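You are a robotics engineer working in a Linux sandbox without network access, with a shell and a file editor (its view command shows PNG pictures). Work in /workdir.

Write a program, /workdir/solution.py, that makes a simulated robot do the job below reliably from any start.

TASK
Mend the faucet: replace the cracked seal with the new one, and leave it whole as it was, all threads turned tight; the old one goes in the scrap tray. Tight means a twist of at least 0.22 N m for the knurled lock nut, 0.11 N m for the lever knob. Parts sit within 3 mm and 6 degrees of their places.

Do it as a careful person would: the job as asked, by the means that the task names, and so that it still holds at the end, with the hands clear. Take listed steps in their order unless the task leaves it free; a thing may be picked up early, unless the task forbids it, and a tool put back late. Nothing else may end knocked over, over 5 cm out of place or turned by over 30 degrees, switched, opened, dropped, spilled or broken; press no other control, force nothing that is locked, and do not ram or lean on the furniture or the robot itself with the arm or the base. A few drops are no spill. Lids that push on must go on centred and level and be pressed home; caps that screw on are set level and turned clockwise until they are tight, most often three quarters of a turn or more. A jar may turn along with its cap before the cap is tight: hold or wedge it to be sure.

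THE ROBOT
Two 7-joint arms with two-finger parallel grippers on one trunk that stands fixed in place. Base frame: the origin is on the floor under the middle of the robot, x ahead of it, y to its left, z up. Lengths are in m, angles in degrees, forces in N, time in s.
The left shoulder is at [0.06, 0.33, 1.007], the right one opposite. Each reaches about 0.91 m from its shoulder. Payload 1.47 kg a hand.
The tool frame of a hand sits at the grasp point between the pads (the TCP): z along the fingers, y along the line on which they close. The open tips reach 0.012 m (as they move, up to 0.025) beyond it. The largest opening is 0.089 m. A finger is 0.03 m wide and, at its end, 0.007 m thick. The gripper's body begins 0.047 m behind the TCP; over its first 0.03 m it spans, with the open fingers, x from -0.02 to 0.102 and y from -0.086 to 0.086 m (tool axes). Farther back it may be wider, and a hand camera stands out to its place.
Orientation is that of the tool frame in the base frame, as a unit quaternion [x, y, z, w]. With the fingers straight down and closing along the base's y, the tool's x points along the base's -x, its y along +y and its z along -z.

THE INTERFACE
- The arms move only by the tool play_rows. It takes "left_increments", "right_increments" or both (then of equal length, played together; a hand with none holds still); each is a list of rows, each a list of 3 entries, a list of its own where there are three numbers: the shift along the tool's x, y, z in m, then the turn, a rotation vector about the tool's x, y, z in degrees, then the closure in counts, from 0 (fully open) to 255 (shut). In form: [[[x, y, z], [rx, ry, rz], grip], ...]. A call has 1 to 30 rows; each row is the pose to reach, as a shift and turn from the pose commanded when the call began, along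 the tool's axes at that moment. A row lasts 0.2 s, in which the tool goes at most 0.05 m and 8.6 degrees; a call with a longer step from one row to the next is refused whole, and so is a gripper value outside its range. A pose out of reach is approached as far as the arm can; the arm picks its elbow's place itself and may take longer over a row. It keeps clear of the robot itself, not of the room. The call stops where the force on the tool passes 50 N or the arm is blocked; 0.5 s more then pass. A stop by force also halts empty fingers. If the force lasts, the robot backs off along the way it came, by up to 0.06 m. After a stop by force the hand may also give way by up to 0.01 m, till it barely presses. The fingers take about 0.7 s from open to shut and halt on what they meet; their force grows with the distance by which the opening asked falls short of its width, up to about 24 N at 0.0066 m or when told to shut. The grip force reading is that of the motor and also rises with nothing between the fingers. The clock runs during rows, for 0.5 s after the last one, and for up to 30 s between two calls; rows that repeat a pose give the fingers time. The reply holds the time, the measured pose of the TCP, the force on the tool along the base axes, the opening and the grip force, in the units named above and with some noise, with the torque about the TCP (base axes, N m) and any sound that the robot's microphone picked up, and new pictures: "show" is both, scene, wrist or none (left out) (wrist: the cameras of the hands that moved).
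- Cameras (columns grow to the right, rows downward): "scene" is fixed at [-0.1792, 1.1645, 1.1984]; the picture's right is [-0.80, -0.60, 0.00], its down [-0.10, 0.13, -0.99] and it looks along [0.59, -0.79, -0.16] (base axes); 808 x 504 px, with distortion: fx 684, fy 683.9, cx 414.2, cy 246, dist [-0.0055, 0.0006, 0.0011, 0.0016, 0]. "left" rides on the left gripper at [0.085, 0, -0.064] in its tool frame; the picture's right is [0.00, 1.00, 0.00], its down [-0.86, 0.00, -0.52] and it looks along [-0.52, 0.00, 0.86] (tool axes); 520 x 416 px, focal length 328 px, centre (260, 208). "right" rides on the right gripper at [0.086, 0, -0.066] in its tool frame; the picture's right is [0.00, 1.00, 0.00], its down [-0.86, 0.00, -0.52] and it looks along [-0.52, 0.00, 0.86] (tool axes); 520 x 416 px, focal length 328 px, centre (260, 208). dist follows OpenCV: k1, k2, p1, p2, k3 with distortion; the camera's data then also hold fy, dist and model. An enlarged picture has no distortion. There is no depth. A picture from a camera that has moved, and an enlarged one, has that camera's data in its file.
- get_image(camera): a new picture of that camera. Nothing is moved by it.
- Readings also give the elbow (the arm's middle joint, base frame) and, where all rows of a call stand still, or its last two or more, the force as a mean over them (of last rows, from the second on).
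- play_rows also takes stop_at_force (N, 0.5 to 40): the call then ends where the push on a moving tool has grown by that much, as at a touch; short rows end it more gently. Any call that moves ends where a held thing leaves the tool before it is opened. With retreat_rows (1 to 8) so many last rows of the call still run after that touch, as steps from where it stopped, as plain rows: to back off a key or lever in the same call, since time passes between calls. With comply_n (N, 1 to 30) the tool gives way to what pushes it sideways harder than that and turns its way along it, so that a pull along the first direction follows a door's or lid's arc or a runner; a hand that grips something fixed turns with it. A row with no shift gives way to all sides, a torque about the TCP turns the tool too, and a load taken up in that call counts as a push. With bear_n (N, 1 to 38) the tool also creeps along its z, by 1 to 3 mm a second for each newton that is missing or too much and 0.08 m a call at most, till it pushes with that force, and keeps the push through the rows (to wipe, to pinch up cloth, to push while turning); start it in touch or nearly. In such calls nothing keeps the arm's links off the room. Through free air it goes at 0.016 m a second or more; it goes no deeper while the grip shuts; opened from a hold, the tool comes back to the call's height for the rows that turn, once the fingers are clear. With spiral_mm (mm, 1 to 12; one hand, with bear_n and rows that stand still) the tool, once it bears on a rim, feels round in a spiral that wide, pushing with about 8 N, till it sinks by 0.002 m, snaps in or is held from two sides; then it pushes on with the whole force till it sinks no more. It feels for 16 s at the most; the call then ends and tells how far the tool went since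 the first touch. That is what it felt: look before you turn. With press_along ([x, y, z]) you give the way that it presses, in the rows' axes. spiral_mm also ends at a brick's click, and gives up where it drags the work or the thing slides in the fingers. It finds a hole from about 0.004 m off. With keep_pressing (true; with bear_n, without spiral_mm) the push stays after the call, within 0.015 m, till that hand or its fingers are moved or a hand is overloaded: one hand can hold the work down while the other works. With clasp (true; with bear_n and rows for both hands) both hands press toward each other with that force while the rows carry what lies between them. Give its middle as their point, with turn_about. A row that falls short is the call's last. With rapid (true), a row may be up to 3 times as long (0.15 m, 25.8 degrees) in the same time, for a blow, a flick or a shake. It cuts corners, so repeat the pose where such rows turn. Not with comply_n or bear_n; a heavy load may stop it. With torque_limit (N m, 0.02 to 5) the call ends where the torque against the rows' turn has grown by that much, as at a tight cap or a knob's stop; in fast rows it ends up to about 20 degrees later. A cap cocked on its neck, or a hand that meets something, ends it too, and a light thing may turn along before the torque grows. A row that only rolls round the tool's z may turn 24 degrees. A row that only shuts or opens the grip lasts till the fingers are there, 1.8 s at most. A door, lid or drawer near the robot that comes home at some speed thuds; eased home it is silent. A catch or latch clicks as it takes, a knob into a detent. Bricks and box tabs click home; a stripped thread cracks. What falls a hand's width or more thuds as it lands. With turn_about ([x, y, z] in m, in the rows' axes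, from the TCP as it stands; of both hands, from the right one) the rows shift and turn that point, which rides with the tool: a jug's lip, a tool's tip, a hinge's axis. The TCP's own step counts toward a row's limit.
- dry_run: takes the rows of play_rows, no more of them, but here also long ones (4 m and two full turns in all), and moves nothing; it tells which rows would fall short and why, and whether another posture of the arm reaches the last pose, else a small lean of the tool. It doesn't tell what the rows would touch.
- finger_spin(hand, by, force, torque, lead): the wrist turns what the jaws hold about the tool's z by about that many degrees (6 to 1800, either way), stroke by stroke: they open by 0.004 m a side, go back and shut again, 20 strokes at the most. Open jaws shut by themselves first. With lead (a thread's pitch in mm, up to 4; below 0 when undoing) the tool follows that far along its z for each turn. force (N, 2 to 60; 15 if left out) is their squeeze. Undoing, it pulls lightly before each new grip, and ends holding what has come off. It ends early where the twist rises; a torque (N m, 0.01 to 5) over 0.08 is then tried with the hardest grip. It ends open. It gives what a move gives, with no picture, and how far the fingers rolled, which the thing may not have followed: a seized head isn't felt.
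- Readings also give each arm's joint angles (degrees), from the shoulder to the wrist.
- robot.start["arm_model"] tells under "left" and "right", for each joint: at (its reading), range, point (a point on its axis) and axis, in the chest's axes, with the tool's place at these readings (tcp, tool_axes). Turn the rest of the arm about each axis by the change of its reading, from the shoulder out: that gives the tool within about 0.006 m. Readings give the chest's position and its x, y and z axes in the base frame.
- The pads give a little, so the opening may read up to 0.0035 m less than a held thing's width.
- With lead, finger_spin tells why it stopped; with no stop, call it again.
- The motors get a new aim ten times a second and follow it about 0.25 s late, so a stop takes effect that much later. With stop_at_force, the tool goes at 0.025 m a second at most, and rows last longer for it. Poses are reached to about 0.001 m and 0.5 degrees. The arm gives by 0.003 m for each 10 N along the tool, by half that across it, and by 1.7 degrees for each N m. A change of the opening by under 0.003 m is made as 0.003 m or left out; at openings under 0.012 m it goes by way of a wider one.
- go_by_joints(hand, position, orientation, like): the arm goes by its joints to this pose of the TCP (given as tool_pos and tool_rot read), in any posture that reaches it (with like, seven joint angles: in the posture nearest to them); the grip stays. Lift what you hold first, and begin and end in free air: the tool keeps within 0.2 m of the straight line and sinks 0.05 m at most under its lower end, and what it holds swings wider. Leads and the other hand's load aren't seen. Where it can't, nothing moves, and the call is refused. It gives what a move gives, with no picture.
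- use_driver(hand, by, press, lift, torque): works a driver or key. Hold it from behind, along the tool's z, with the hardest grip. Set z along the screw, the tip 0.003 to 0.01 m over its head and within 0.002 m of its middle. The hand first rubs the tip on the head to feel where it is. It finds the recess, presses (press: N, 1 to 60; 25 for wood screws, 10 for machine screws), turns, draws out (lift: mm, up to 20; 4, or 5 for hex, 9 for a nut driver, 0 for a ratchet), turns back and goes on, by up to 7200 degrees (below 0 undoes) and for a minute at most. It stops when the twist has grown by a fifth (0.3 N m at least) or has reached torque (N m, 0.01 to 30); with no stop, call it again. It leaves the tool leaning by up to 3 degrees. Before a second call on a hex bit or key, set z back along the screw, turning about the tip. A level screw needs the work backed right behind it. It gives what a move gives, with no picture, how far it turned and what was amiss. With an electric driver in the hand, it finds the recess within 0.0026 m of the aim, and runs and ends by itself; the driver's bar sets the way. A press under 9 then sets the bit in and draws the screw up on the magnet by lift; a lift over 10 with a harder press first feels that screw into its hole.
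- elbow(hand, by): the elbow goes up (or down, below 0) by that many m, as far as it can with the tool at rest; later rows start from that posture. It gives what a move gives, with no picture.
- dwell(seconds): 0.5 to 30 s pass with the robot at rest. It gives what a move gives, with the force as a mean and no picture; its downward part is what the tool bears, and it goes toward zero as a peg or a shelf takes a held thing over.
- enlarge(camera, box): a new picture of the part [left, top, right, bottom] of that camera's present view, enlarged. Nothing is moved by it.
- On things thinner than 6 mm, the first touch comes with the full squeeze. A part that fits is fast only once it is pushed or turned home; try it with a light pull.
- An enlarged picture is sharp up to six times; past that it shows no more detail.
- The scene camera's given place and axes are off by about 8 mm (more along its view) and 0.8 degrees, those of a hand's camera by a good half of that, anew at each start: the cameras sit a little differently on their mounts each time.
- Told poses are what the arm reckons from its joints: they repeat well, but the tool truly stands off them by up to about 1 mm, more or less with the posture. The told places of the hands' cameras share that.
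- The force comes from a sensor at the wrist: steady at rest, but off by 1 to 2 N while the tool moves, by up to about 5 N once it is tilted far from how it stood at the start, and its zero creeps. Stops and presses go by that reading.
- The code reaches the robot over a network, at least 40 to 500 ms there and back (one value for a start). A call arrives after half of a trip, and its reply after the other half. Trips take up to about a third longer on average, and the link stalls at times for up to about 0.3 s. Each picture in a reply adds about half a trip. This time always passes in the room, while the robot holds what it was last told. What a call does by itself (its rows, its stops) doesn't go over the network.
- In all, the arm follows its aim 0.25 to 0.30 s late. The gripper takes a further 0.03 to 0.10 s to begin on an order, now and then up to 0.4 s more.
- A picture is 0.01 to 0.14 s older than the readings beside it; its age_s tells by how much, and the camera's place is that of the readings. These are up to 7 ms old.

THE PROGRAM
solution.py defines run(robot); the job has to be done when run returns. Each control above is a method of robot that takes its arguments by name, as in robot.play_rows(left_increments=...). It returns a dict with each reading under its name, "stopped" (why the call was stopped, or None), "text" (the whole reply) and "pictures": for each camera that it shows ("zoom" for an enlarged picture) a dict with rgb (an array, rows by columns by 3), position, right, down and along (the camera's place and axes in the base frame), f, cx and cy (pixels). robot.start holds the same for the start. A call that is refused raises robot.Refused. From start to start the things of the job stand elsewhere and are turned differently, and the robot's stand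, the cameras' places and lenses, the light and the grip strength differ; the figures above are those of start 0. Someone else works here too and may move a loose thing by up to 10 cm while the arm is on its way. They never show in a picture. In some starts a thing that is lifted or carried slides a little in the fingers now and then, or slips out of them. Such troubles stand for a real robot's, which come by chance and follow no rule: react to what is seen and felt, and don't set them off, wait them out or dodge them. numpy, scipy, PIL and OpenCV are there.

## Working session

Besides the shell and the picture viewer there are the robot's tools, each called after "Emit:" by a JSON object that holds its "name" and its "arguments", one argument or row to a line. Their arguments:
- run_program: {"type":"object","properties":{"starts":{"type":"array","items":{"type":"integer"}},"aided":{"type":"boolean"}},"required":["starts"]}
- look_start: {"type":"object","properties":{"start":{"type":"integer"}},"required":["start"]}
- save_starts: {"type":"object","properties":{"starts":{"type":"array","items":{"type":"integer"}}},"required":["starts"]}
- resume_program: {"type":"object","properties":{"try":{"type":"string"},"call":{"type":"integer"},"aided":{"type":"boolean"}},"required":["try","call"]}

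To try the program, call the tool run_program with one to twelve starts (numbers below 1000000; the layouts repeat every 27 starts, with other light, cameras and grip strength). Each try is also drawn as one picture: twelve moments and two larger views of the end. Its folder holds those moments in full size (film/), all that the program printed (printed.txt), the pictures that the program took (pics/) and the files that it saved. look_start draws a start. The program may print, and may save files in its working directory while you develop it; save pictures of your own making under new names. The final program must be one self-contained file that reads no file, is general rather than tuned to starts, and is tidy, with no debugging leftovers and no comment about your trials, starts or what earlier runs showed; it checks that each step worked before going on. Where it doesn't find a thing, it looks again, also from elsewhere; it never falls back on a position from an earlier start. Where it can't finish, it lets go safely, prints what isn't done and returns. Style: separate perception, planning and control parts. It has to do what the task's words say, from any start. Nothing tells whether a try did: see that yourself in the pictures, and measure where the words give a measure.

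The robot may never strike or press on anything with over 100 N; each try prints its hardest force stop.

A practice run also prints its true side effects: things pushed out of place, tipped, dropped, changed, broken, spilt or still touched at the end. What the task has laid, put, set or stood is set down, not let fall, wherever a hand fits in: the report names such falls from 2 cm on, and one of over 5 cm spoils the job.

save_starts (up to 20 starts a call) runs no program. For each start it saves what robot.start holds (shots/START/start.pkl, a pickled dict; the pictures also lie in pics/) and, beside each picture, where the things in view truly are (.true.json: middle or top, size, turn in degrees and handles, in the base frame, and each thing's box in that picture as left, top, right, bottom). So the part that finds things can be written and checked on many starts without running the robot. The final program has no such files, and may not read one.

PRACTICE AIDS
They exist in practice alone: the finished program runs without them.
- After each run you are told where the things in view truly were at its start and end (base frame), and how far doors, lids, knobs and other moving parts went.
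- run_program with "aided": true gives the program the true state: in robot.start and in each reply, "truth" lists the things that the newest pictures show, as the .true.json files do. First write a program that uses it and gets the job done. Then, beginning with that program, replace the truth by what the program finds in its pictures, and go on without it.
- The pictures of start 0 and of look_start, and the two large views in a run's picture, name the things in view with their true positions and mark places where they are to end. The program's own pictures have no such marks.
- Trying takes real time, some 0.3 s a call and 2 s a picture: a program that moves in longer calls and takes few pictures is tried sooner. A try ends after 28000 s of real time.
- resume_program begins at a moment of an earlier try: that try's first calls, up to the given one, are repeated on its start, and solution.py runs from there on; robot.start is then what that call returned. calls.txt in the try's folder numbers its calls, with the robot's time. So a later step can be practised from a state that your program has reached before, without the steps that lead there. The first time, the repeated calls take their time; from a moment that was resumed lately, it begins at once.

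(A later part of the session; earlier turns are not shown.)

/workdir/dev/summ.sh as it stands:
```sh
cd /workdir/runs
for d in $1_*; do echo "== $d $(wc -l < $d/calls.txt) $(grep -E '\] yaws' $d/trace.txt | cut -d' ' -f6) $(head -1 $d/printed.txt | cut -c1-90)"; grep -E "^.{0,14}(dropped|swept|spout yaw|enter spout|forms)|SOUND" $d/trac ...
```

```bash
cd /workdir/dev; cat t_calls.py | head -12 | cut -c1-260; python3 t_calls.py 058_start69 385 416 | cut -c1-200; bash summ.sh 058
```

```text
import pickle,sys,glob,numpy as np
from main import *
S=pickle.load(open(glob.glob(f'/workdir/runs/{sys.argv[1]}')[0]+'/log.pkl','rb'))
side=sys.argv[4] if len(sys.argv)>4 else 'left'
for n in range(int(sys.argv[2]),int(sys.argv[3])):
    if n>=len(S['log']): break
    l=S['log'][n]; r=l[2]
    if side+'_tool_pos' not in r: print(n,l[0]); continue
    rows=l[1].get(side+'_increments')
    print(n,l[0][:9],rows and len(rows),l[1].get('stop_at_force',''),r['t'],r[side+'_tool_pos'],tool_angles(Rotation.from_quat(r[side+'_tool_rot']).as_matrix()).round().tolist(),'F',r[side+'_force'],'w',r[side+'_gripper_width'],r[side+'_finger_force'],np.round
385 play_rows None  771.4 [0.4198, 0.5801, 1.1271] [35.0, -0.0, 0.0] F [0.0, -0.2, 0.0] w 0.0664 0.0 [7, -9, -38, 98, -5, 89, 5] 
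386 play_rows None  772.9 [0.4199, 0.58, 1.127] [35.0, -0.0, 0.0] F [0.2, -0.2, 0.0] w 0.0664 0.1 [7, -9, -38, 98, -5, 89, 5] 
387 play_rows None  776.1 [0.4198, 0.58, 1.1271] [35.0, -0.0, 0.0] F [0.2, -0.2, 0.1] w 0.0664 0.2 [7, -9, -38, 98, -5, 89, 5] 
388 play_rows None  777.5 [0.4199, 0.58, 1.127] [35.0, -0.0, 0.0] F [0.3, -0.2, 0.1] w 0.0664 0.1 [7, -9, -38, 98, -5, 89, 5] 
389 play_rows None  778.9 [0.4199, 0.58, 1.127] [35.0, -0.0, 0.0] F [0.2, -0.2, -0.1] w 0.0664 0.0 [7, -9, -38, 98, -5, 89, 5] 
390 enlarge
391 play_rows None  780.8 [0.4199, 0.58, 1.1271] [35.0, -0.0, 0.0] F [0.1, -0.2, 0.1] w 0.0664 0.0 [7, -9, -38, 98, -5, 89, 5] 
392 play_rows None  782.3 [0.4198, 0.5801, 1.127] [35.0, -0.0, 0.0] F [0.2, -0.2, -0.1] w 0.0664 0.0 [7, -9, -38, 98, -5, 89, 5] 
393 play_rows None 2.5 785.6 [0.4198, 0.58, 1.1271] [35.0, -0.0, 0.0] F [0.1, -0.4, 0.2] w 0.0664 0.0 [7, -9, -38, 98, -5, 89, 5] 13 (right hand): the force on the tool change
394 play_rows None  787.1 [0.4198, 0.5801, 1.127] [35.0, -0.0, 0.0] F [0.2, -0.4, 0.1] w 0.0664 0.0 [7, -9, -38, 98, -5, 89, 5] 
395 play_rows None  788.5 [0.4198, 0.58, 1.127] [35.0, -0.0, 0.0] F [0.2, -0.2, 0.1] w 0.0664 0.0 [7, -9, -38, 98, -5, 89, 5] 
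396 play_rows None  790.0 [0.4198, 0.58, 1.1271] [35.0, -0.0, 0.0] F [0.1, -0.2, 0.0] w 0.0664 0.1 [7, -9, -38, 98, -5, 89, 5] 
397 enlarge
398 play_rows None  792.2 [0.4198, 0.58, 1.127] [35.0, -0.0, 0.0] F [0.2, -0.3, 0.0] w 0.0664 0.1 [7, -9, -38, 98, -5, 89, 5] 
399 play_rows None  793.6 [0.4198, 0.5801, 1.1271] [35.0, -0.0, 0.0] F [0.3, -0.4, 0.1] w 0.0664 0.1 [7, -9, -38, 98, -5, 89, 5] 
400 play_rows None  796.1 [0.4199, 0.58, 1.127] [35.0, -0.0, 0.0] F [0.1, -0.3, 0.2] w 0.0664 0.1 [7, -9, -38, 98, -5, 89, 5] 
401 play_rows None  797.5 [0.4199, 0.58, 1.1271] [35.0, -0.0, 0.0] F [0.2, -0.2, 0.4] w 0.0664 0.0 [7, -9, -38, 98, -5, 89, 5] 
402 play_rows None  800.1 [0.4198, 0.5801, 1.1271] [35.0, -0.0, 0.0] F [0.1, -0.1, -0.1] w 0.0664 0.1 [7, -9, -38, 98, -5, 89, 5] 
403 play_rows None  801.6 [0.4198, 0.58, 1.127] [35.0, -0.0, 0.0] F [0.2, 0.0, 0.0] w 0.0664 0.1 [7, -9, -38, 98, -5, 89, 5] 
404 play_rows None  803.8 [0.4198, 0.5801, 1.1271] [35.0, -0.0, 0.0] F [0.3, -0.2, 0.0] w 0.0664 0.1 [7, -9, -38, 98, -5, 89, 5] 
405 play_rows None  805.0 [0.4198, 0.58, 1.1271] [35.0, -0.0, 0.0] F [0.1, -0.2, -0.1] w 0.0664 0.1 [7, -9, -38, 98, -5, 89, 5] 
406 play_rows None  806.4 [0.4198, 0.58, 1.127] [35.0, -0.0, 0.0] F [0.2, -0.1, -0.2] w 0.0664 0.0 [7, -9, -38, 98, -5, 89, 5] 
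407 play_rows None  807.6 [0.4199, 0.58, 1.1271] [35.0, -0.0, 0.0] F [0.2, -0.3, -0.2] w 0.0664 0.0 [7, -9, -38, 98, -5, 89, 5] 
408 play_rows None  808.8 [0.4198, 0.58, 1.127] [35.0, -0.0, 0.0] F [0.1, -0.1, -0.1] w 0.0664 0.0 [7, -9, -38, 98, -5, 89, 5] 
409 play_rows None  810.0 [0.4198, 0.58, 1.127] [35.0, -0.0, 0.0] F [0.2, -0.4, -0.2] w 0.0664 0.1 [7, -9, -38, 98, -5, 89, 5] 
410 play_rows None  811.2 [0.4199, 0.58, 1.1271] [35.0, -0.0, 0.0] F [0.2, -0.2, -0.1] w 0.0664 0.1 [7, -9, -38, 98, -5, 89, 5] 
411 play_rows None  812.4 [0.4198, 0.58, 1.1271] [35.0, -0.0, 0.0] F [0.1, -0.3, -0.2] w 0.0664 0.1 [7, -9, -38, 98, -5, 89, 5] 
412 play_rows 2  814.0 [0.4198, 0.58, 1.127] [35.0, -0.0, 0.0] F [0.3, -0.3, -0.2] w 0.0825 0.0 [7, -9, -38, 98, -5, 89, 5] 
413 play_rows 5 10 815.8 [0.4199, 0.5798, 1.1467] [35.0, -0.0, 0.0] F [0.3, -0.3, 0.2] w 0.0825 0.0 [7, -8, -38, 94, -5, 92, 4] 
414 play_rows None 3 822.4 [0.4199, 0.5798, 1.1468] [35.0, -0.0, 0.0] F [0.2, -0.3, 0.0] w 0.0825 0.2 [7, -8, -38, 94, -5, 92, 4] 26 (right hand): the force on the tool change
415 play_rows None  823.9 [0.4199, 0.5798, 1.1468] [35.0, -0.0, 0.0] F [0.2, -0.1, 0.2] w 0.0825 0.1 [7, -8, -38, 94, -5, 92, 4] 
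== 058_start44 780 110.2 The faucet is mended.
e-4 e-4 e-3 e-4 e-3 e-12 e-12 yaw 111.3; yaw 109.5; 
  [672 1428s] dropped faucet lever <[0.5366 0.3502 0.791 ] yaw 16.9 lean 0.0>
f:lever f:lever 
== 058_start69 416 155 Stopped: the arm does not reach its goal. Not done: put the cracked seal in the scrap tray
e-11 
== 058_start70 818 155 The faucet is mended.
e-11 e-12 yaw 156.8; yaw 156.2; 
```

```bash
cd /workdir/dev; wc -l src/*; cat src/e_control.py
```

```text
   130 src/a_base.py
   213 src/b_shapes.py
   441 src/c_perception.py
   382 src/d_planning.py
   140 src/e_control.py
  1037 src/f_job.py
  2343 total
# =============================================================================
# Control
# =============================================================================

class Arm:
    """One arm. It keeps track of the commanded pose, so that goals can be given in the base frame."""

    MAX_ROWS = 30

    def __init__(self, robot, side):
        self.robot, self.side = robot, side
        start = robot.start
        chest = Pose(start["chest position"], np.array(start["chest axes"]).T)
        self.chain = Chain(start["arm_model"][side], chest)
        self.grip, self.lost_at = 0, None
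        self._read(start)
        self._resync()
        self.camera = HandCamera(start["pictures"][side], self.pose)

    def _read(self, reply):
        def get(name):
            return reply[f"{self.side}_{name}"]
        self.pose = Pose(get("tool_pos"), Rotation.from_quat(get("tool_rot")).as_matrix())
        self.force, self.torque = np.array(get("force")), np.array(get("torque"))
        self.width, self.squeeze = get("gripper_width"), get("finger_force")
        self.joints = np.array(get("joint angles"))
        self.stop_reason = reply["stopped"] or ""
        if "left the tool" in self.stop_reason:
            self.lost_at = self.pose
        return reply

    def _resync(self):
        self.aim, self.doubt = self.pose, 1.0

    def _blend(self, distance):
        """Corrects the tracked command by the reading; `doubt` is its variance in units of the reading's."""
        self.doubt += 0.02 + (distance / 0.1) ** 2
        gain = self.doubt / (self.doubt + 1)
        miss = np.r_[self.pose.origin - self.aim.origin,
                     Rotation.from_matrix(self.pose.axes @ self.aim.axes.T).as_rotvec(degrees=True)]
        if np.linalg.norm(miss[:3]) > 0.002 or np.linalg.norm(miss[3:]) > 1.5:
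            self._resync()
        else:
            self.aim, self.doubt = self.aim.nudged(gain * miss), gain

    def play(self, path, free=False, **options):
        """Plays poses as rows. Returns whether the move was stopped. `free`: no touch is expected."""
        for first in range(0, len(path), self.MAX_ROWS):
            chunk, home = path[first:first + self.MAX_ROWS], self.aim.inverse()
            rows = [[step.origin.tolist(), Rotation.from_matrix(step.axes).as_rotvec(degrees=True).tolist(), self.grip]
                    for step in (home * pose for pose in chunk)]
            self._read(self.robot.play_rows(**{f"{self.side}_increments": rows}, **options))
            if self.stop_reason:
                self._resync()
                return True
            distance, self.aim = np.linalg.norm(rows[-1][0]), chunk[-1]
            if free and np.linalg.norm(self.force) < 6:
                self._blend(distance)
        return False

    def _rows_needed(self, goal, step, turn_step):
        angles = np.abs(self.chain.unwound(goal) - self.chain.unwound(self.aim))
        return max(np.linalg.norm(goal.origin - self.aim.origin) / step, np.linalg.norm(angles) / turn_step, 1)

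    def move(self, goal, step=0.04):
        """Goes to the goal through free air, starting and ending gently."""
        for _ in range(8):
            if self._rows_needed(goal, 3e-4, 0.25) <= 1:
                return
            count = int(np.ceil(1.5 * self._rows_needed(goal, step, 8))) + 1
            part = min(1.0, 0.97 * self.MAX_ROWS / count) if count > self.MAX_ROWS else 1.0
            count = min(count, self.MAX_ROWS)
            ramp = np.arange(1, count + 1) / count
            stopped = self.play(self.chain.line(self.aim, goal, part * ramp ** 2 * (3 - 2 * ramp)), free=True)
            if stopped and "left the tool" not in self.stop_reason:
                raise Failure(f"the arm was stopped on its way ({self.stop_reason})")
        if self._rows_needed(goal, 0.003, 2) > 1:
            raise Failure("the arm does not reach its goal")

    def feel(self, goal, force, step=0.002):
        """Goes slowly toward the goal until the push grows by `force`. Returns whether it was stopped."""
        count = min(int(np.ceil(self._rows_needed(goal, step, 3))), self.MAX_ROWS)
        return self.play(self.chain.line(self.aim, goal, np.arange(1, count + 1) / count), stop_at_force=force)

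    def feel_along(self, shift, force, step=0.002):
        return self.feel(self.aim.shifted(np.array(shift, float)), force, step)

    def slide_to(self, origin):
        """Goes straight to the place without turning."""
        count = int(span(origin, self.aim.origin) / 0.03) + 3
        self.play([self.aim.shifted((origin - self.aim.origin) * i / count) for i in range(1, count + 1)], free=True)

    def rise_to(self, z):
        if self.aim.origin[2] < z - 0.002:
            self.move(Pose(at_height(self.aim.origin, z), self.aim.axes))

    def roll(self, angle, rise=0.0, step=15, **options):
        """Rolls about the tool's z (clockwise from above when it points down) while it rises."""
        count = int(np.ceil(abs(angle) / step))
        return self.play([Pose(self.aim.origin + UP * rise * i / count, self.aim.axes @ turn("z", angle * i / count))
                          for i in range(1, count + 1)], **options)

    def jaws(self, opening):
        self.grip = int(np.clip(round(255 * (1 - opening / FULL_OPENING)), 0, 255))
        self.play([self.aim] * 2)

    def rest(self, seconds=0.5):
        self._read(self.robot.dwell(seconds=seconds))

    def swing_to(self, goal):
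        """Goes to the goal by its joints, ending in the elbow-up posture."""
        joints, _ = self.chain.solve([goal])
        self._read(self.robot.go_by_joints(hand=self.side, position=goal.origin.tolist(), like=joints[0].tolist(),
                                           orientation=Rotation.from_matrix(goal.axes).as_quat().tolist()))
        self._resync()

    def lift_elbow(self):
        """Brings back the elbow-up posture where the arm has drifted from it."""
        if abs(self.joints[2]) > 40:
            trace('elbow', self.joints)
            self._read(self.robot.elbow(hand=self.side, by=0.3))
            self._blend(0.05)

    def spin(self, angle, lead, torque):
        """Screws on what the jaws hold. Returns how far the fingers rolled."""
        reply = self._read(self.robot.finger_spin(hand=self.side, by=angle, lead=lead * 1000, torque=torque))
        self._resync()
        return abs(reply["fingers rolled"])

    def look(self):
        return self.camera.view(self.robot.get_image(camera=self.side)["pictures"][self.side], self.width)

    def look_at(self, point, radius):
        """An enlarged picture of what lies within `radius` of the point."""
        box = self.camera.box_around(self.pose, point, radius)
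        if box is None:
            return self.look()
        return self.camera.view(self.robot.enlarge(camera=self.side, box=box)["pictures"]["zoom"], self.width)
```

```bash
cd /workdir/dev; cat src/a_base.py; cat src/d_planning.py
```

```text
"""Mend the faucet: strip it, swap the cracked seal for the new one, build it up again.

Parts of this file: geometry, shapes of the things, perception, planning, control, skills, the job.
Lengths are in m, angles in degrees, forces in N.
"""
from contextlib import suppress
from dataclasses import dataclass, field, replace

import cv2
import numpy as np
from scipy import ndimage
from scipy.optimize import least_squares
from scipy.spatial.transform import Rotation


class Failure(Exception):
    """A step cannot be completed."""


class Slipped(Failure):
    """The held part has left the fingers."""


class OutOfReach(Failure):
    """This arm cannot get to the place."""


# =============================================================================
# Geometry
# =============================================================================

UP = np.array([0.0, 0.0, 1.0])
FULL_OPENING = 0.0888
PAD_HALF_WIDTH = 0.015


def unit(vectors):
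    vectors = np.asarray(vectors, float)
    return vectors / np.maximum(np.linalg.norm(vectors, axis=-1, keepdims=True), 1e-12)


def wrap(angle, period=360.0):
    return (angle + period / 2) % period - period / 2


def heading(angle):
    """Level unit vector(s) with the given azimuth."""
    angle = np.radians(angle)
    return np.stack([np.cos(angle), np.sin(angle), np.zeros_like(angle)], -1)


def azimuth(vector):
    return float(np.degrees(np.arctan2(vector[1], vector[0])))


def span(a, b):
    """Level distance between two points."""
    return float(np.hypot(a[0] - b[0], a[1] - b[1]))


def at_height(point, z):
    return np.array([point[0], point[1], z], float)


def turn(axis, angle):
    return Rotation.from_euler(axis, angle, degrees=True).as_matrix()


def tool_axes(yaw, tilt=0.0, roll=0.0):
    """Tool orientation: the camera side faces `yaw`, the fingers swing toward it by `tilt`."""
    return turn("z", yaw) @ turn("x", roll) @ np.diag([1.0, -1.0, -1.0]) @ turn("y", tilt)


def tool_angles(axes):
    """Yaw, tilt and roll of a tool orientation."""
    yaw = azimuth(axes[:, 1]) + 90
    roll = -np.degrees(np.arcsin(np.clip(axes[2, 1], -1, 1)))
    rest = tool_axes(yaw, 0, roll).T @ axes
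    return np.array([wrap(yaw), np.degrees(np.arctan2(rest[0, 2], rest[0, 0])), roll])


def tip_reach(opening):
    """How far the fingertips reach beyond the TCP at this opening."""
    return np.sqrt(0.055 ** 2 - (opening / 2 - 0.0089) ** 2) - 0.03004


class Pose:
    """A place and an orientation; `a * b` is b given in the frame a."""

    def __init__(self, origin=(0, 0, 0), axes=None):
        self.origin = np.array(origin, float)
        self.axes = np.eye(3) if axes is None else np.array(axes, float)

    def __mul__(self, other):
        return Pose(self.origin + self.axes @ other.origin, self.axes @ other.axes)

    def inverse(self):
        return Pose(-self.axes.T @ self.origin, self.axes.T)

    def to_world(self, points):
        return np.asarray(points, float) @ self.axes.T + self.origin

    def to_local(self, points):
        return (np.asarray(points, float) - self.origin) @ self.axes

    def shifted(self, shift):
        return Pose(self.origin + shift, self.axes)

    def nudged(self, twist):
        """Shifted by twist[:3] and turned about its own origin by the rotation vector twist[3:]."""
        rotation = Rotation.from_rotvec(twist[3:], degrees=True).as_matrix()
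        return Pose(self.origin + twist[:3], rotation @ self.axes)

    @property
    def yaw(self):
        return azimuth(self.axes[:, 0])

    @property
    def lean(self):
        return float(np.degrees(np.arccos(np.clip(self.axes[2, 2], -1, 1))))


def upright(origin, yaw=0.0):
    return Pose(origin, turn("z", yaw))


def tool_pose(origin, yaw, tilt=0.0):
    return Pose(origin, tool_axes(yaw, tilt))


# =============================================================================
# Planning
# =============================================================================

class Chain:
    """Kinematics of one arm, for many poses at once."""

    def __init__(self, model, chest):
        self.rest = np.array(model["at"], float)
        self.limits = np.array(model["range"], float)
        self.points = chest.to_world(model["point"])
        self.directions = unit(model["axis"]) @ chest.axes.T
        self.tcp = chest.to_world(model["tcp"])
        self.axes = chest.axes @ Rotation.from_matrix(np.array(model["tool_axes"]).T).as_matrix()
        self.shoulder = self.points[0]
        self.sense = np.sign(self.directions[0, 2])

    def waiting_pose(self):
        """Where the hand is out of the other one's way."""
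        side = np.sign(self.shoulder[1])
        return tool_pose(self.shoulder + [0.36, 0.25 * side, 0.12], 35 * side)

    def forward(self, joints):
        rotation, shift = np.tile(np.eye(3), (len(joints), 1, 1)), np.zeros((len(joints), 3))
        points, directions = [], []
        for i in range(7):
            point, direction = rotation @ self.points[i] + shift, rotation @ self.directions[i]
            step = Rotation.from_rotvec(direction * (joints[:, [i]] - self.rest[i]), degrees=True).as_matrix()
            rotation, shift = step @ rotation, np.einsum("nij,nj->ni", step, shift - point) + point
            points.append(point)
            directions.append(direction)
        return rotation @ self.tcp + shift, rotation @ self.axes, np.stack(points, 1), np.stack(directions, 1)

    def forearm(self, joints):
        """Balls (x, y, z, radius) around the forearm and the wrist's housing."""
        _, _, points, directions = self.forward(joints)
        wrist, back, across = points[:, 5], unit(points[:, 3] - points[:, 5]), directions[:, 5]
        balls = [(length, 0, 0.05) for length in np.arange(0, 0.3, 0.05)]
        balls += [(length, side, 0.04) for length in (0, 0.05) for side in (-0.05, 0.05)]
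        return np.stack([np.c_[wrist + length * back + side * across, np.full(len(joints), radius)]
                         for length, side, radius in balls], 1)

    def outward(self, point):
        """Azimuth of a point as seen from the shoulder."""
        return azimuth(point - self.shoulder)

    def unwound(self, pose):
        """The pose's angles, with the yaw counted the way the wrist can turn to it."""
        angles, outward = tool_angles(pose.axes), self.outward(pose.origin)
        angles[0] = outward + wrap(angles[0] - outward)
        return angles

    def line(self, begin, end, shares):
        """Poses on the straight way from one pose to another."""
        first, last = self.unwound(begin), self.unwound(end)
        return [Pose(begin.origin + share * (end.origin - begin.origin), tool_axes(*(first + share * (last - first))))
                for share in shares]

    def solve(self, poses):
        """Elbow-up joint angles for each pose, and how many degrees each keeps from trouble (below 0: no use)."""
        origins, axes = np.array([p.origin for p in poses]), np.array([p.axes for p in poses])
        joints = np.array([[self.sense * self.outward(p.origin), 30, 0, 80, 0, 70,
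                            self.sense * (self.outward(p.origin) - self.unwound(p)[0])] for p in poses])
        weights = np.array([1, 1, 0.02, 1, 1, 1, 1])
        for _ in range(40):
            tcp, now, points, directions = self.forward(joints)
            error = np.c_[origins - tcp, 0.3 * Rotation.from_matrix(axes @ now.transpose(0, 2, 1)).as_rotvec()]
            jacobian = np.concatenate([np.cross(directions, tcp[:, None] - points), 0.3 * directions], 2)
            jacobian = jacobian.transpose(0, 2, 1) * weights
            pull = np.linalg.solve(jacobian @ jacobian.transpose(0, 2, 1) + 2e-4 * np.eye(6), error[..., None])
            step = np.degrees(np.einsum("nji,nj->ni", jacobian, pull[..., 0])) * weights
            joints += step * np.minimum(1, 20 / (np.abs(step).max(1, keepdims=True) + 1e-9))
        margin = np.minimum(joints - self.limits[:, 0], self.limits[:, 1] - joints).min(1) - 15
        margin = np.min([margin, joints[:, 5] - 20, joints[:, 3] - 29], axis=0)
        return joints, np.where(np.linalg.norm(error, axis=1) < 5e-4, margin, -99.0)


@dataclass
class Bench:
    """What is known of the work place. `foot` is the point of the table under the faucet's post."""
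    foot: np.ndarray
    table: TableMap
    yaw: float = 0.0
    lever_yaw: float = 0.0
    spout_yaw: float = 0.0
    peg: np.ndarray = None
    tray: Pose = None
    places: dict = field(default_factory=dict)

    def on_post(self, height, yaw=0.0):
        return upright(self.foot + UP * height, yaw)

    def is_at_post(self, point):
        return span(point, self.foot) < 0.035

    def is_in_tray(self, point):
        return self.tray is not None and np.abs(self.tray.to_local(point)[:2]).max() < 0.05

    def seat(self, part):
        return self.on_post(part.seat, {LEVER: self.lever_yaw, SPOUT: self.spout_yaw}.get(part, 0.0))

    def blocks(self, skip=None):
        """What the hand has to keep off: rows of x, y, yaw, half length, half width, rounding and top."""
        faucet = upright(self.foot, self.yaw)
        boxes = [(faucet, 0, 0, 0.075, 0.055, 0, SLAB_TOP), (faucet, 0, 0, 0, 0, 0.019, POST_TOP),
                 (faucet, 0.052, 0, 0.017, 0.078, 0, 0.036), (faucet, -0.052, 0, 0.017, 0.078, 0, 0.036)]
        if self.peg is not None and skip != "peg":
            peg = upright(self.peg, self.yaw)
            boxes += [(peg, 0, 0, 0.035, 0.035, 0, PEG_FOOT), (peg, 0, 0, 0, 0, 0.019, PEG_TOP)]
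        if self.tray is not None and skip != "tray":
            boxes += [(self.tray * upright([0, 0, 0], side), 0.053, 0, 0, 0.053, 0.003, TRAY_RIM)
                      for side in range(0, 360, 90)]
        for part, pose in self.places.items():
            if part is not skip:
                boxes.append((pose, 0, 0, 0, 0, part.shape.radius, part.shape.height))
                if part.handle:
                    boxes.append((pose, 0.05 * part.handle, 0, 0.033, 0.009, 0, 0.023))
                if part is SPOUT:
                    boxes += [(pose, d, 0, 0.01, 0, 0.012, tube_point(d)[2] + 0.015)
                              for d in np.arange(0.04, 0.19, 0.028)]
        return np.array([[*pose.to_world([x, y, 0])[:2], pose.yaw, length, width, rounding, pose.origin[2] + top]
                         for pose, x, y, length, width, rounding, top in boxes])

    def covers(self, points, eye):
        """Whether something known stands on each point, or between it and the eye."""
        rays = points[:, None] + unit(eye - points)[:, None] * np.arange(0, 0.24, 0.008)[:, None]
        return clearance(np.pad(rays, ((0, 0), (0, 0), (0, 1))), self.blocks()) < 0.003


def clearance(balls, blocks):
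    """For each set of balls (x, y, z, radius), the least distance from the blocks."""
    offset = balls[..., None, :2] - blocks[:, :2]
    along = heading(blocks[:, 2])
    local = np.stack([(offset * along[:, :2]).sum(-1), offset[..., 1] * along[:, 0] - offset[..., 0] * along[:, 1]], -1)
    beside = np.linalg.norm(np.maximum(np.abs(local) - blocks[:, 3:5], 0), axis=-1) - blocks[:, 5]
    above = balls[..., None, 2] - blocks[:, 6]
    distance = np.hypot(np.maximum(beside, 0), np.maximum(above, 0)) + np.minimum(np.maximum(beside, above), 0)
    return (distance - balls[..., None, 3]).min((-1, -2))


def crowding(gaps, wanted):
    """The cost of gaps that are smaller than wanted."""
    return np.where(gaps > 0.001, 4 * np.maximum(0, 1 - gaps / wanted) ** 2, np.inf)


def finger_balls(opening):
    tip = tip_reach(opening)
    return np.array([(x, side * (opening / 2 + out), tip - back, radius) for side in (-1, 1) for x in (-0.011, 0, 0.011)
                     for back, out, radius in ((0.004, 0.004, 0.004), (0.012, 0.005, 0.005), (0.024, 0.007, 0.007),
                                               (0.038, 0.008, 0.009), (0.054, 0.013, 0.011))])


def body_balls(opening):
    balls = [(0, side * (0.052 + opening / 4), -0.066, 0.013) for side in (-1, 1)]
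    balls += [(0, y, -0.067, 0.02) for y in (-0.035, 0, 0.035)]
    balls += [(x, y, -0.071, 0.02) for x in (0.05, 0.084) for y in (-0.012, 0.012)]
    balls += [(-0.045, y, z, 0.014) for y in (-0.008, 0.008) for z in (-0.091, -0.108)]
    balls += [(-0.005, y, -0.11, 0.042) for y in (-0.02, 0.02)]
    return np.array(balls + [(0, 0, z, 0.052) for z in (-0.16, -0.2, -0.25)])


def part_balls(part):
    """Balls around a part, in its own frame."""
    balls = [(0, 0, part.shape.height / 2, part.shape.radius + 0.002)]
    if part.handle:
        balls += [(x * part.handle, 0, 0.012, 0.014) for x in (0.035, 0.055, 0.073)]
    if part is SPOUT:
        balls += [(*tube_point(d), 0.014) for d in np.arange(0.04, 0.18, 0.025)] + [(0.18, 0, 0.08, 0.022)]
    return np.array(balls)


def placed(balls, poses):
    return np.array([np.c_[pose.to_world(balls[:, :3]), balls[:, 3]] for pose in poses])


def grip_pose(part, origin, yaw, tilt=0.0, lift=None):
    """The tool pose in which the pads hold a level part, with their lowest corner `lift` over its underside."""
    axes, slope = tool_axes(yaw, tilt), np.tan(np.radians(max(tilt, 1e-3)))
    behind = np.clip(0.002 * (1 / slope - slope), -0.012, PAD_HALF_WIDTH)
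    corner = origin + UP * (part.grab if lift is None else lift) - behind * heading(yaw)
    return Pose(corner - axes @ [-PAD_HALF_WIDTH, 0, tip_reach(part.width)], axes)


def poke_pose(point, yaw, tilt):
    """The tool pose in which the shut fingertips, or their lowest corner, stand in a ring around the point."""
    corner = PAD_HALF_WIDTH * np.sign(tilt) * (abs(tilt) > 15)
    return tool_pose(point - 0.00018 * tilt * heading(yaw), yaw, tilt) * Pose([corner, 0, -tip_reach(0)])


SPOUT_HELD = tool_pose(tube_point(0.070), 180, 26).inverse()
STEEP, SWEEP_TILT, TIPPING_TILT = 65, 55, 62


@dataclass
class Hold:
    """A part in the jaws: its pose in the tool frame, and how the picture showed it when it was taken."""
    part: Part
    pose: Pose
    width: float
    seen: Fit = None

    def tool_at(self, pose):
        return pose * self.pose.inverse()


class Planner:
    """Chooses poses and ways for one arm."""

    def __init__(self, chain, camera, bench):
        self.chain, self.camera, self.bench = chain, camera, bench

    def gaps(self, poses, opening, skip=None, hold=None):
        """How far the hand, and what it holds, stays from the things on the bench in each pose."""
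        blocks, body = self.bench.blocks(skip), placed(body_balls(opening), poses)
        gaps = np.min([clearance(placed(finger_balls(opening), poses), blocks), clearance(body, blocks) - 0.004,
                       (body[..., 2] - body[..., 3]).min(1) - self.bench.foot[2]], axis=0)
        if hold is not None:
            gaps = np.minimum(gaps, clearance(placed(part_balls(hold.part), [p * hold.pose for p in poses]), blocks))
        return gaps

    def choose(self, poses, costs, gaps=None, rises=(0.0, 0.08), wanted=0.02):
        """The index of the best pose that the arm reaches, also when raised by each of the rises; or None."""
        costs = np.array(costs, float) + [abs(wrap(p.yaw - self.chain.outward(p.origin))) / 150 for p in poses]
        if gaps is not None:
            costs += crowding(gaps, wanted)
        order = [i for i in np.argsort(costs) if np.isfinite(costs[i])]
        for first in range(0, len(order), 80):
            batch = order[first:first + 80]
            joints, margins = self.chain.solve([poses[i].shifted(UP * rise) for i in batch for rise in rises])
            room = clearance(self.chain.forearm(joints), self.bench.blocks())
            margins, room, shoulder = np.reshape([margins, room, joints[:, 1]], (3, len(batch), -1)).min(2)
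            total = costs[batch] + np.maximum(0, 1 - margins / 12) + 0.7 * (shoulder < 4) + crowding(room, 0.03)
            total[margins <= 0] = np.inf
            if np.isfinite(total.min()):
                return batch[total.argmin()]
        return None

    def _overhang(self, poses):
        """A cost for each pose in which the camera or the hand's back hangs low over what is not known to be bare."""
        points = np.array([p.to_world([[0.1, 0, -0.05], [-0.055, 0, -0.1], [-0.05, 0, -0.18]]) for p in poses])
        low = np.interp(points[..., 2] - self.bench.foot[2], (0.03, 0.06, 0.1, 0.11), (3, 0.5, 0.5, 0))
        return (low * (self.bench.table.room_at(points) == 0)).sum(1)

    def _yaws(self, point, step=15):
        return self.chain.outward(point) + np.arange(-135, 136, step)

    def viewpoint(self, point, distance, slanted=False):
        """A pose from which the camera looks down on the point from about that far, straight or slanted."""
        tilts = (0, 8, 60, 45) if slanted else (31, 45, 15, 60)
        options = [(self.camera.tool_for(point, distance + more, yaw, tilt), 1.2 * rank + 15 * more)
                   for yaw in self._yaws(point, 30) for rank, tilt in enumerate(tilts)
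                   for more in (0, 0.04, 0.08, 0.14)]
        poses, costs = zip(*options)
        best = self.choose(poses, costs + self._overhang(poses), self.gaps(poses, FULL_OPENING) - 0.015, rises=(0.0,))
        return None if best is None else poses[best]

    def grasp(self, part, pose, opening, blocked=()):
        """The tool pose in which to take a lying part, or None: upright if it can be, and unlike the blocked ones."""
        yaws = pose.yaw + np.array(part.sides) if part.sides else self._yaws(pose.origin)
        options = [(grip_pose(part, pose.origin, yaw, tilt), (2 + tilt / 8) * (tilt > 0) + 3 * bool(part.sides and i))
                   for i, yaw in enumerate(yaws) for tilt in (0, 8, 16, 25, 35, 45, 55, STEEP)]
        poses, costs = zip(*options)
        likeness = [sum(max(0, np.trace(p.axes.T @ other.axes) - 2) for other in blocked) for p in poses]
        costs = costs + self._overhang(poses) + 10 * np.array(likeness)
        best = self.choose(poses, costs, self.gaps(poses, opening, part), wanted=0.012)
        return None if best is None else poses[best]

    def drag(self, part, opening):
        """Where the shut fingertips go down on a hemmed-in part, and a shift that draws it into the open; or None."""
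        bench, pose = self.bench, self.bench.places[part]
        shifts = np.array([length * heading(angle) for length in (0.035, 0.06) for angle in range(0, 360, 15)])
        room = np.array([clearance(placed(part_balls(part), [pose.shifted(share * shift) for shift in shifts])
                                   * [1, 1, 0, 1], bench.blocks(part)) for share in (0, 0.2, 0.5, 1)])
        bare = bench.table.room_at(pose.origin + shifts + part.shape.radius * unit(shifts)) > 0.01
        order = [i for i in np.argsort(-room.sum(0)) if bare[i] and room[:, i].min() > min(room[0, i], 0) - 0.001]
        touches, costs = zip(*[(poke_pose(pose.origin + UP * 0.003, yaw, tilt), abs(tilt) / 30)
                               for yaw in self._yaws(pose.origin) for tilt in (0, -7, 25, -25, 35, 45, 55)])
        for shift in shifts[order[:10]]:
            halfway, ends = ([touch.shifted(share * shift) for touch in touches] for share in (0.5, 1))
            gaps = np.min([self.gaps(poses, 0, part) for poses in (touches, halfway, ends)], axis=0)
            overhang = self._overhang(touches) + self._overhang(ends)
            best = self.choose(touches, np.where(self.chain.solve(ends)[1] > 0, costs + overhang, np.inf), gaps)
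            if best is not None and self.grasp(part, pose.shifted(shift), opening):
                return touches[best], shift
        return None

    def parking(self, hold, taker, keep_off=()):
        """A level pose on a bare place of the table for the held part, where the arm `taker` can take it upright."""
        bench, part = self.bench, hold.part
        spots = bench.table.points[::4, ::4].reshape(-1, 3)
        own, other = (np.linalg.norm((spots - chain.shoulder)[:, :2], axis=1) for chain in (self.chain, taker))
        spots = spots[(bench.table.room_at(spots) > part.shape.radius + 0.012) & (own > 0.42) & (own < 0.76)
                      & (other > 0.42) & (other < 0.66)]
        balls = part_balls(part)
        around = clearance(placed(balls[:1], [Pose(spot) for spot in spots]) * [1, 1, 0, 1], bench.blocks(part))
        costs = 3 * np.maximum(0, 1 - around / 0.05) + 3 * np.maximum(0, 1 - bench.table.room_at(spots) / 0.07) \
            + 6 * np.linalg.norm(spots - bench.foot, axis=1) \
            + [9 * sum(span(spot, other) < 0.05 for other in keep_off) for spot in spots]
        options = [(pose, costs[i]) for i in np.argsort(costs)[:100] for angle in range(-105, 106, 15)
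                   for pose in [upright(spots[i], self.chain.outward(spots[i]) + angle)]
                   if np.all(bench.table.room_at(pose.to_world(balls[:, :3])) > balls[:, 3] + 0.008)]
        if not options:
            return None
        poses, costs = zip(*options)
        tools = [hold.tool_at(pose) for pose in poses]
        later = [grip_pose(part, pose.origin, pose.yaw) for pose in poses]
        gaps = np.min([self.gaps(tools, hold.width + 0.02, part), self.gaps(later, part.width + 0.02, part),
                       clearance(placed(balls, poses) * [1, 1, 0, 1], bench.blocks(part)) - 0.01], axis=0)
        best = self.choose(tools, costs + self._overhang(tools), gaps, wanted=0.025)
        return None if best is None else poses[best]

    def peg_sweep(self, hold):
        """Where the tilted hand begins and ends a sweep that draws the held part's low side over the peg; or None."""
        part, top = hold.part, self.bench.peg + UP * (PEG_TOP + hold.part.hook)
        pivot, length = hold.pose.to_world([0, 0, part.shape.height / 2]), 0.085 if part.handle else part.shape.radius
        sweeps = [[tool_pose(top + ahead * heading(yaw), yaw, SWEEP_TILT) * Pose(-pivot)
                   for ahead in (0.034 + 0.6 * length, 0.006 - length)] for yaw in self._yaws(top, 10)]
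        gaps = np.minimum(*[self.gaps(poses, hold.width, "peg") for poses in zip(*sweeps)])
        ends = self.chain.solve([end for _, end in sweeps])[1]
        best = self.choose([begin for begin, _ in sweeps], np.where(ends > 0, 0, np.inf), gaps)
        return None if best is None else sweeps[best]

    def peg_pose(self):
        """How the spout is to sit on its peg: in the arm's reach, and out of the way."""
        bench, angles = self.bench, np.arange(-90, 91, 10)
        poses = [upright(bench.peg + UP * PEG_FOOT, bench.spout_yaw + angle) for angle in angles]
        tools = [pose * SPOUT_HELD.inverse() for pose in poses]
        tubes = placed(part_balls(SPOUT)[2:], poses)
        loose = np.array([[*pose.origin[:2], 0, 0, 0, 0.09, 9] for pose in bench.places.values()
                          if not bench.is_at_post(pose.origin)] + [[*bench.foot[:2], 0, 0, 0, 0.1, 9]])
        costs = np.abs(angles) / 45 + 60 * np.maximum(0, -clearance(tubes, loose))
        gaps = np.minimum(self.gaps(tools, 0.04, SPOUT), clearance(tubes, bench.blocks(SPOUT)))
        best = self.choose(tools, costs, gaps, rises=(0.0, 0.2))
        return None if best is None else poses[best]

    def steep_yaw(self):
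        """The side from which the steeply tilted hand gets at the seal's seat."""
        seat = self.bench.seat(OLD_SEAL).origin
        yaws = self._yaws(seat, 10)
        poses = [grip_pose(OLD_SEAL, seat, yaw, STEEP) for yaw in yaws]
        costs = [abs(abs(yaw - self.chain.outward(seat)) - 60) / 20 - 0.3 * np.sign(self.chain.outward(seat) - yaw)
                 * self.chain.sense for yaw in yaws]
        gaps = clearance(placed(body_balls(0.06)[-5:], poses), self.bench.blocks(OLD_SEAL))
        best = self.choose(poses, costs, gaps, rises=(0.0, 0.08, 0.17))
        return None if best is None else yaws[best]

    def over_tray(self, hold):
        """The tool pose in which the held seal lies on the middle of the tray's floor, or just short of it."""
        middle, level = self.bench.tray.origin + UP * (TRAY_FLOOR + 0.006), tool_angles(hold.pose.axes.T)[1]
        options = [(tool_pose(middle - short * heading(yaw), yaw, tilt) * Pose(-hold.pose.origin),
                    abs(tilt - level) / 15 + 15 * short)
                   for yaw in self._yaws(middle, 10) for tilt in (5, 15, 25, 33, 40, 46) for short in (0, 0.008)]
        poses, costs = zip(*options)
        best = self.choose(poses, costs + self._overhang(poses), self.gaps(poses, 0.056, "tray"))
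        return None if best is None else poses[best]

    def route(self, begin, end, opening, hold=None):
        """Poses by way of which the hand goes up, across and down, as low as the things on the bench allow."""
        low = max(begin.origin[2], end.origin[2], self.bench.foot[2] + 0.09)
        best, widest = None, -np.inf
        for pull, steepest in ((0.0, 90), (0.06, 90), (0.12, 90), (0.0, 30), (0.0, 0), (0.08, 0)):
            for z in np.arange(low, max(low, self.bench.foot[2] + 0.31) + 0.001, 0.015):
                corners = [Pose(at_height(pose.origin - pull * heading(self.chain.outward(pose.origin)), z),
                                tool_axes(*np.minimum(tool_angles(pose.axes), (180, steepest, 90))))
                           for pose in (begin, end)]
                way = self.chain.line(*corners, np.linspace(0, 1, 19))
                ramps = [ramp for pose, corner in zip((begin, end), corners) if pull or steepest < 90
                         for ramp in self.chain.line(pose, corner, (0.35, 0.7))]
                gap = self.gaps(way + ramps, opening, hold and hold.part, hold).min()
                if gap <= widest + 0.003:
                    continue
                joints, margins = self.chain.solve(way[::2])
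                gap = min(gap, clearance(self.chain.forearm(joints), self.bench.blocks(hold and hold.part)).min())
                if gap > widest + 0.003 and margins.min() > -3:
                    best, widest = corners, gap
                    if gap > 0.015:
                        return [*best, end]
            if widest > 0.004:
                break
        return None if best is None or widest < -0.002 else [*best, end]
```

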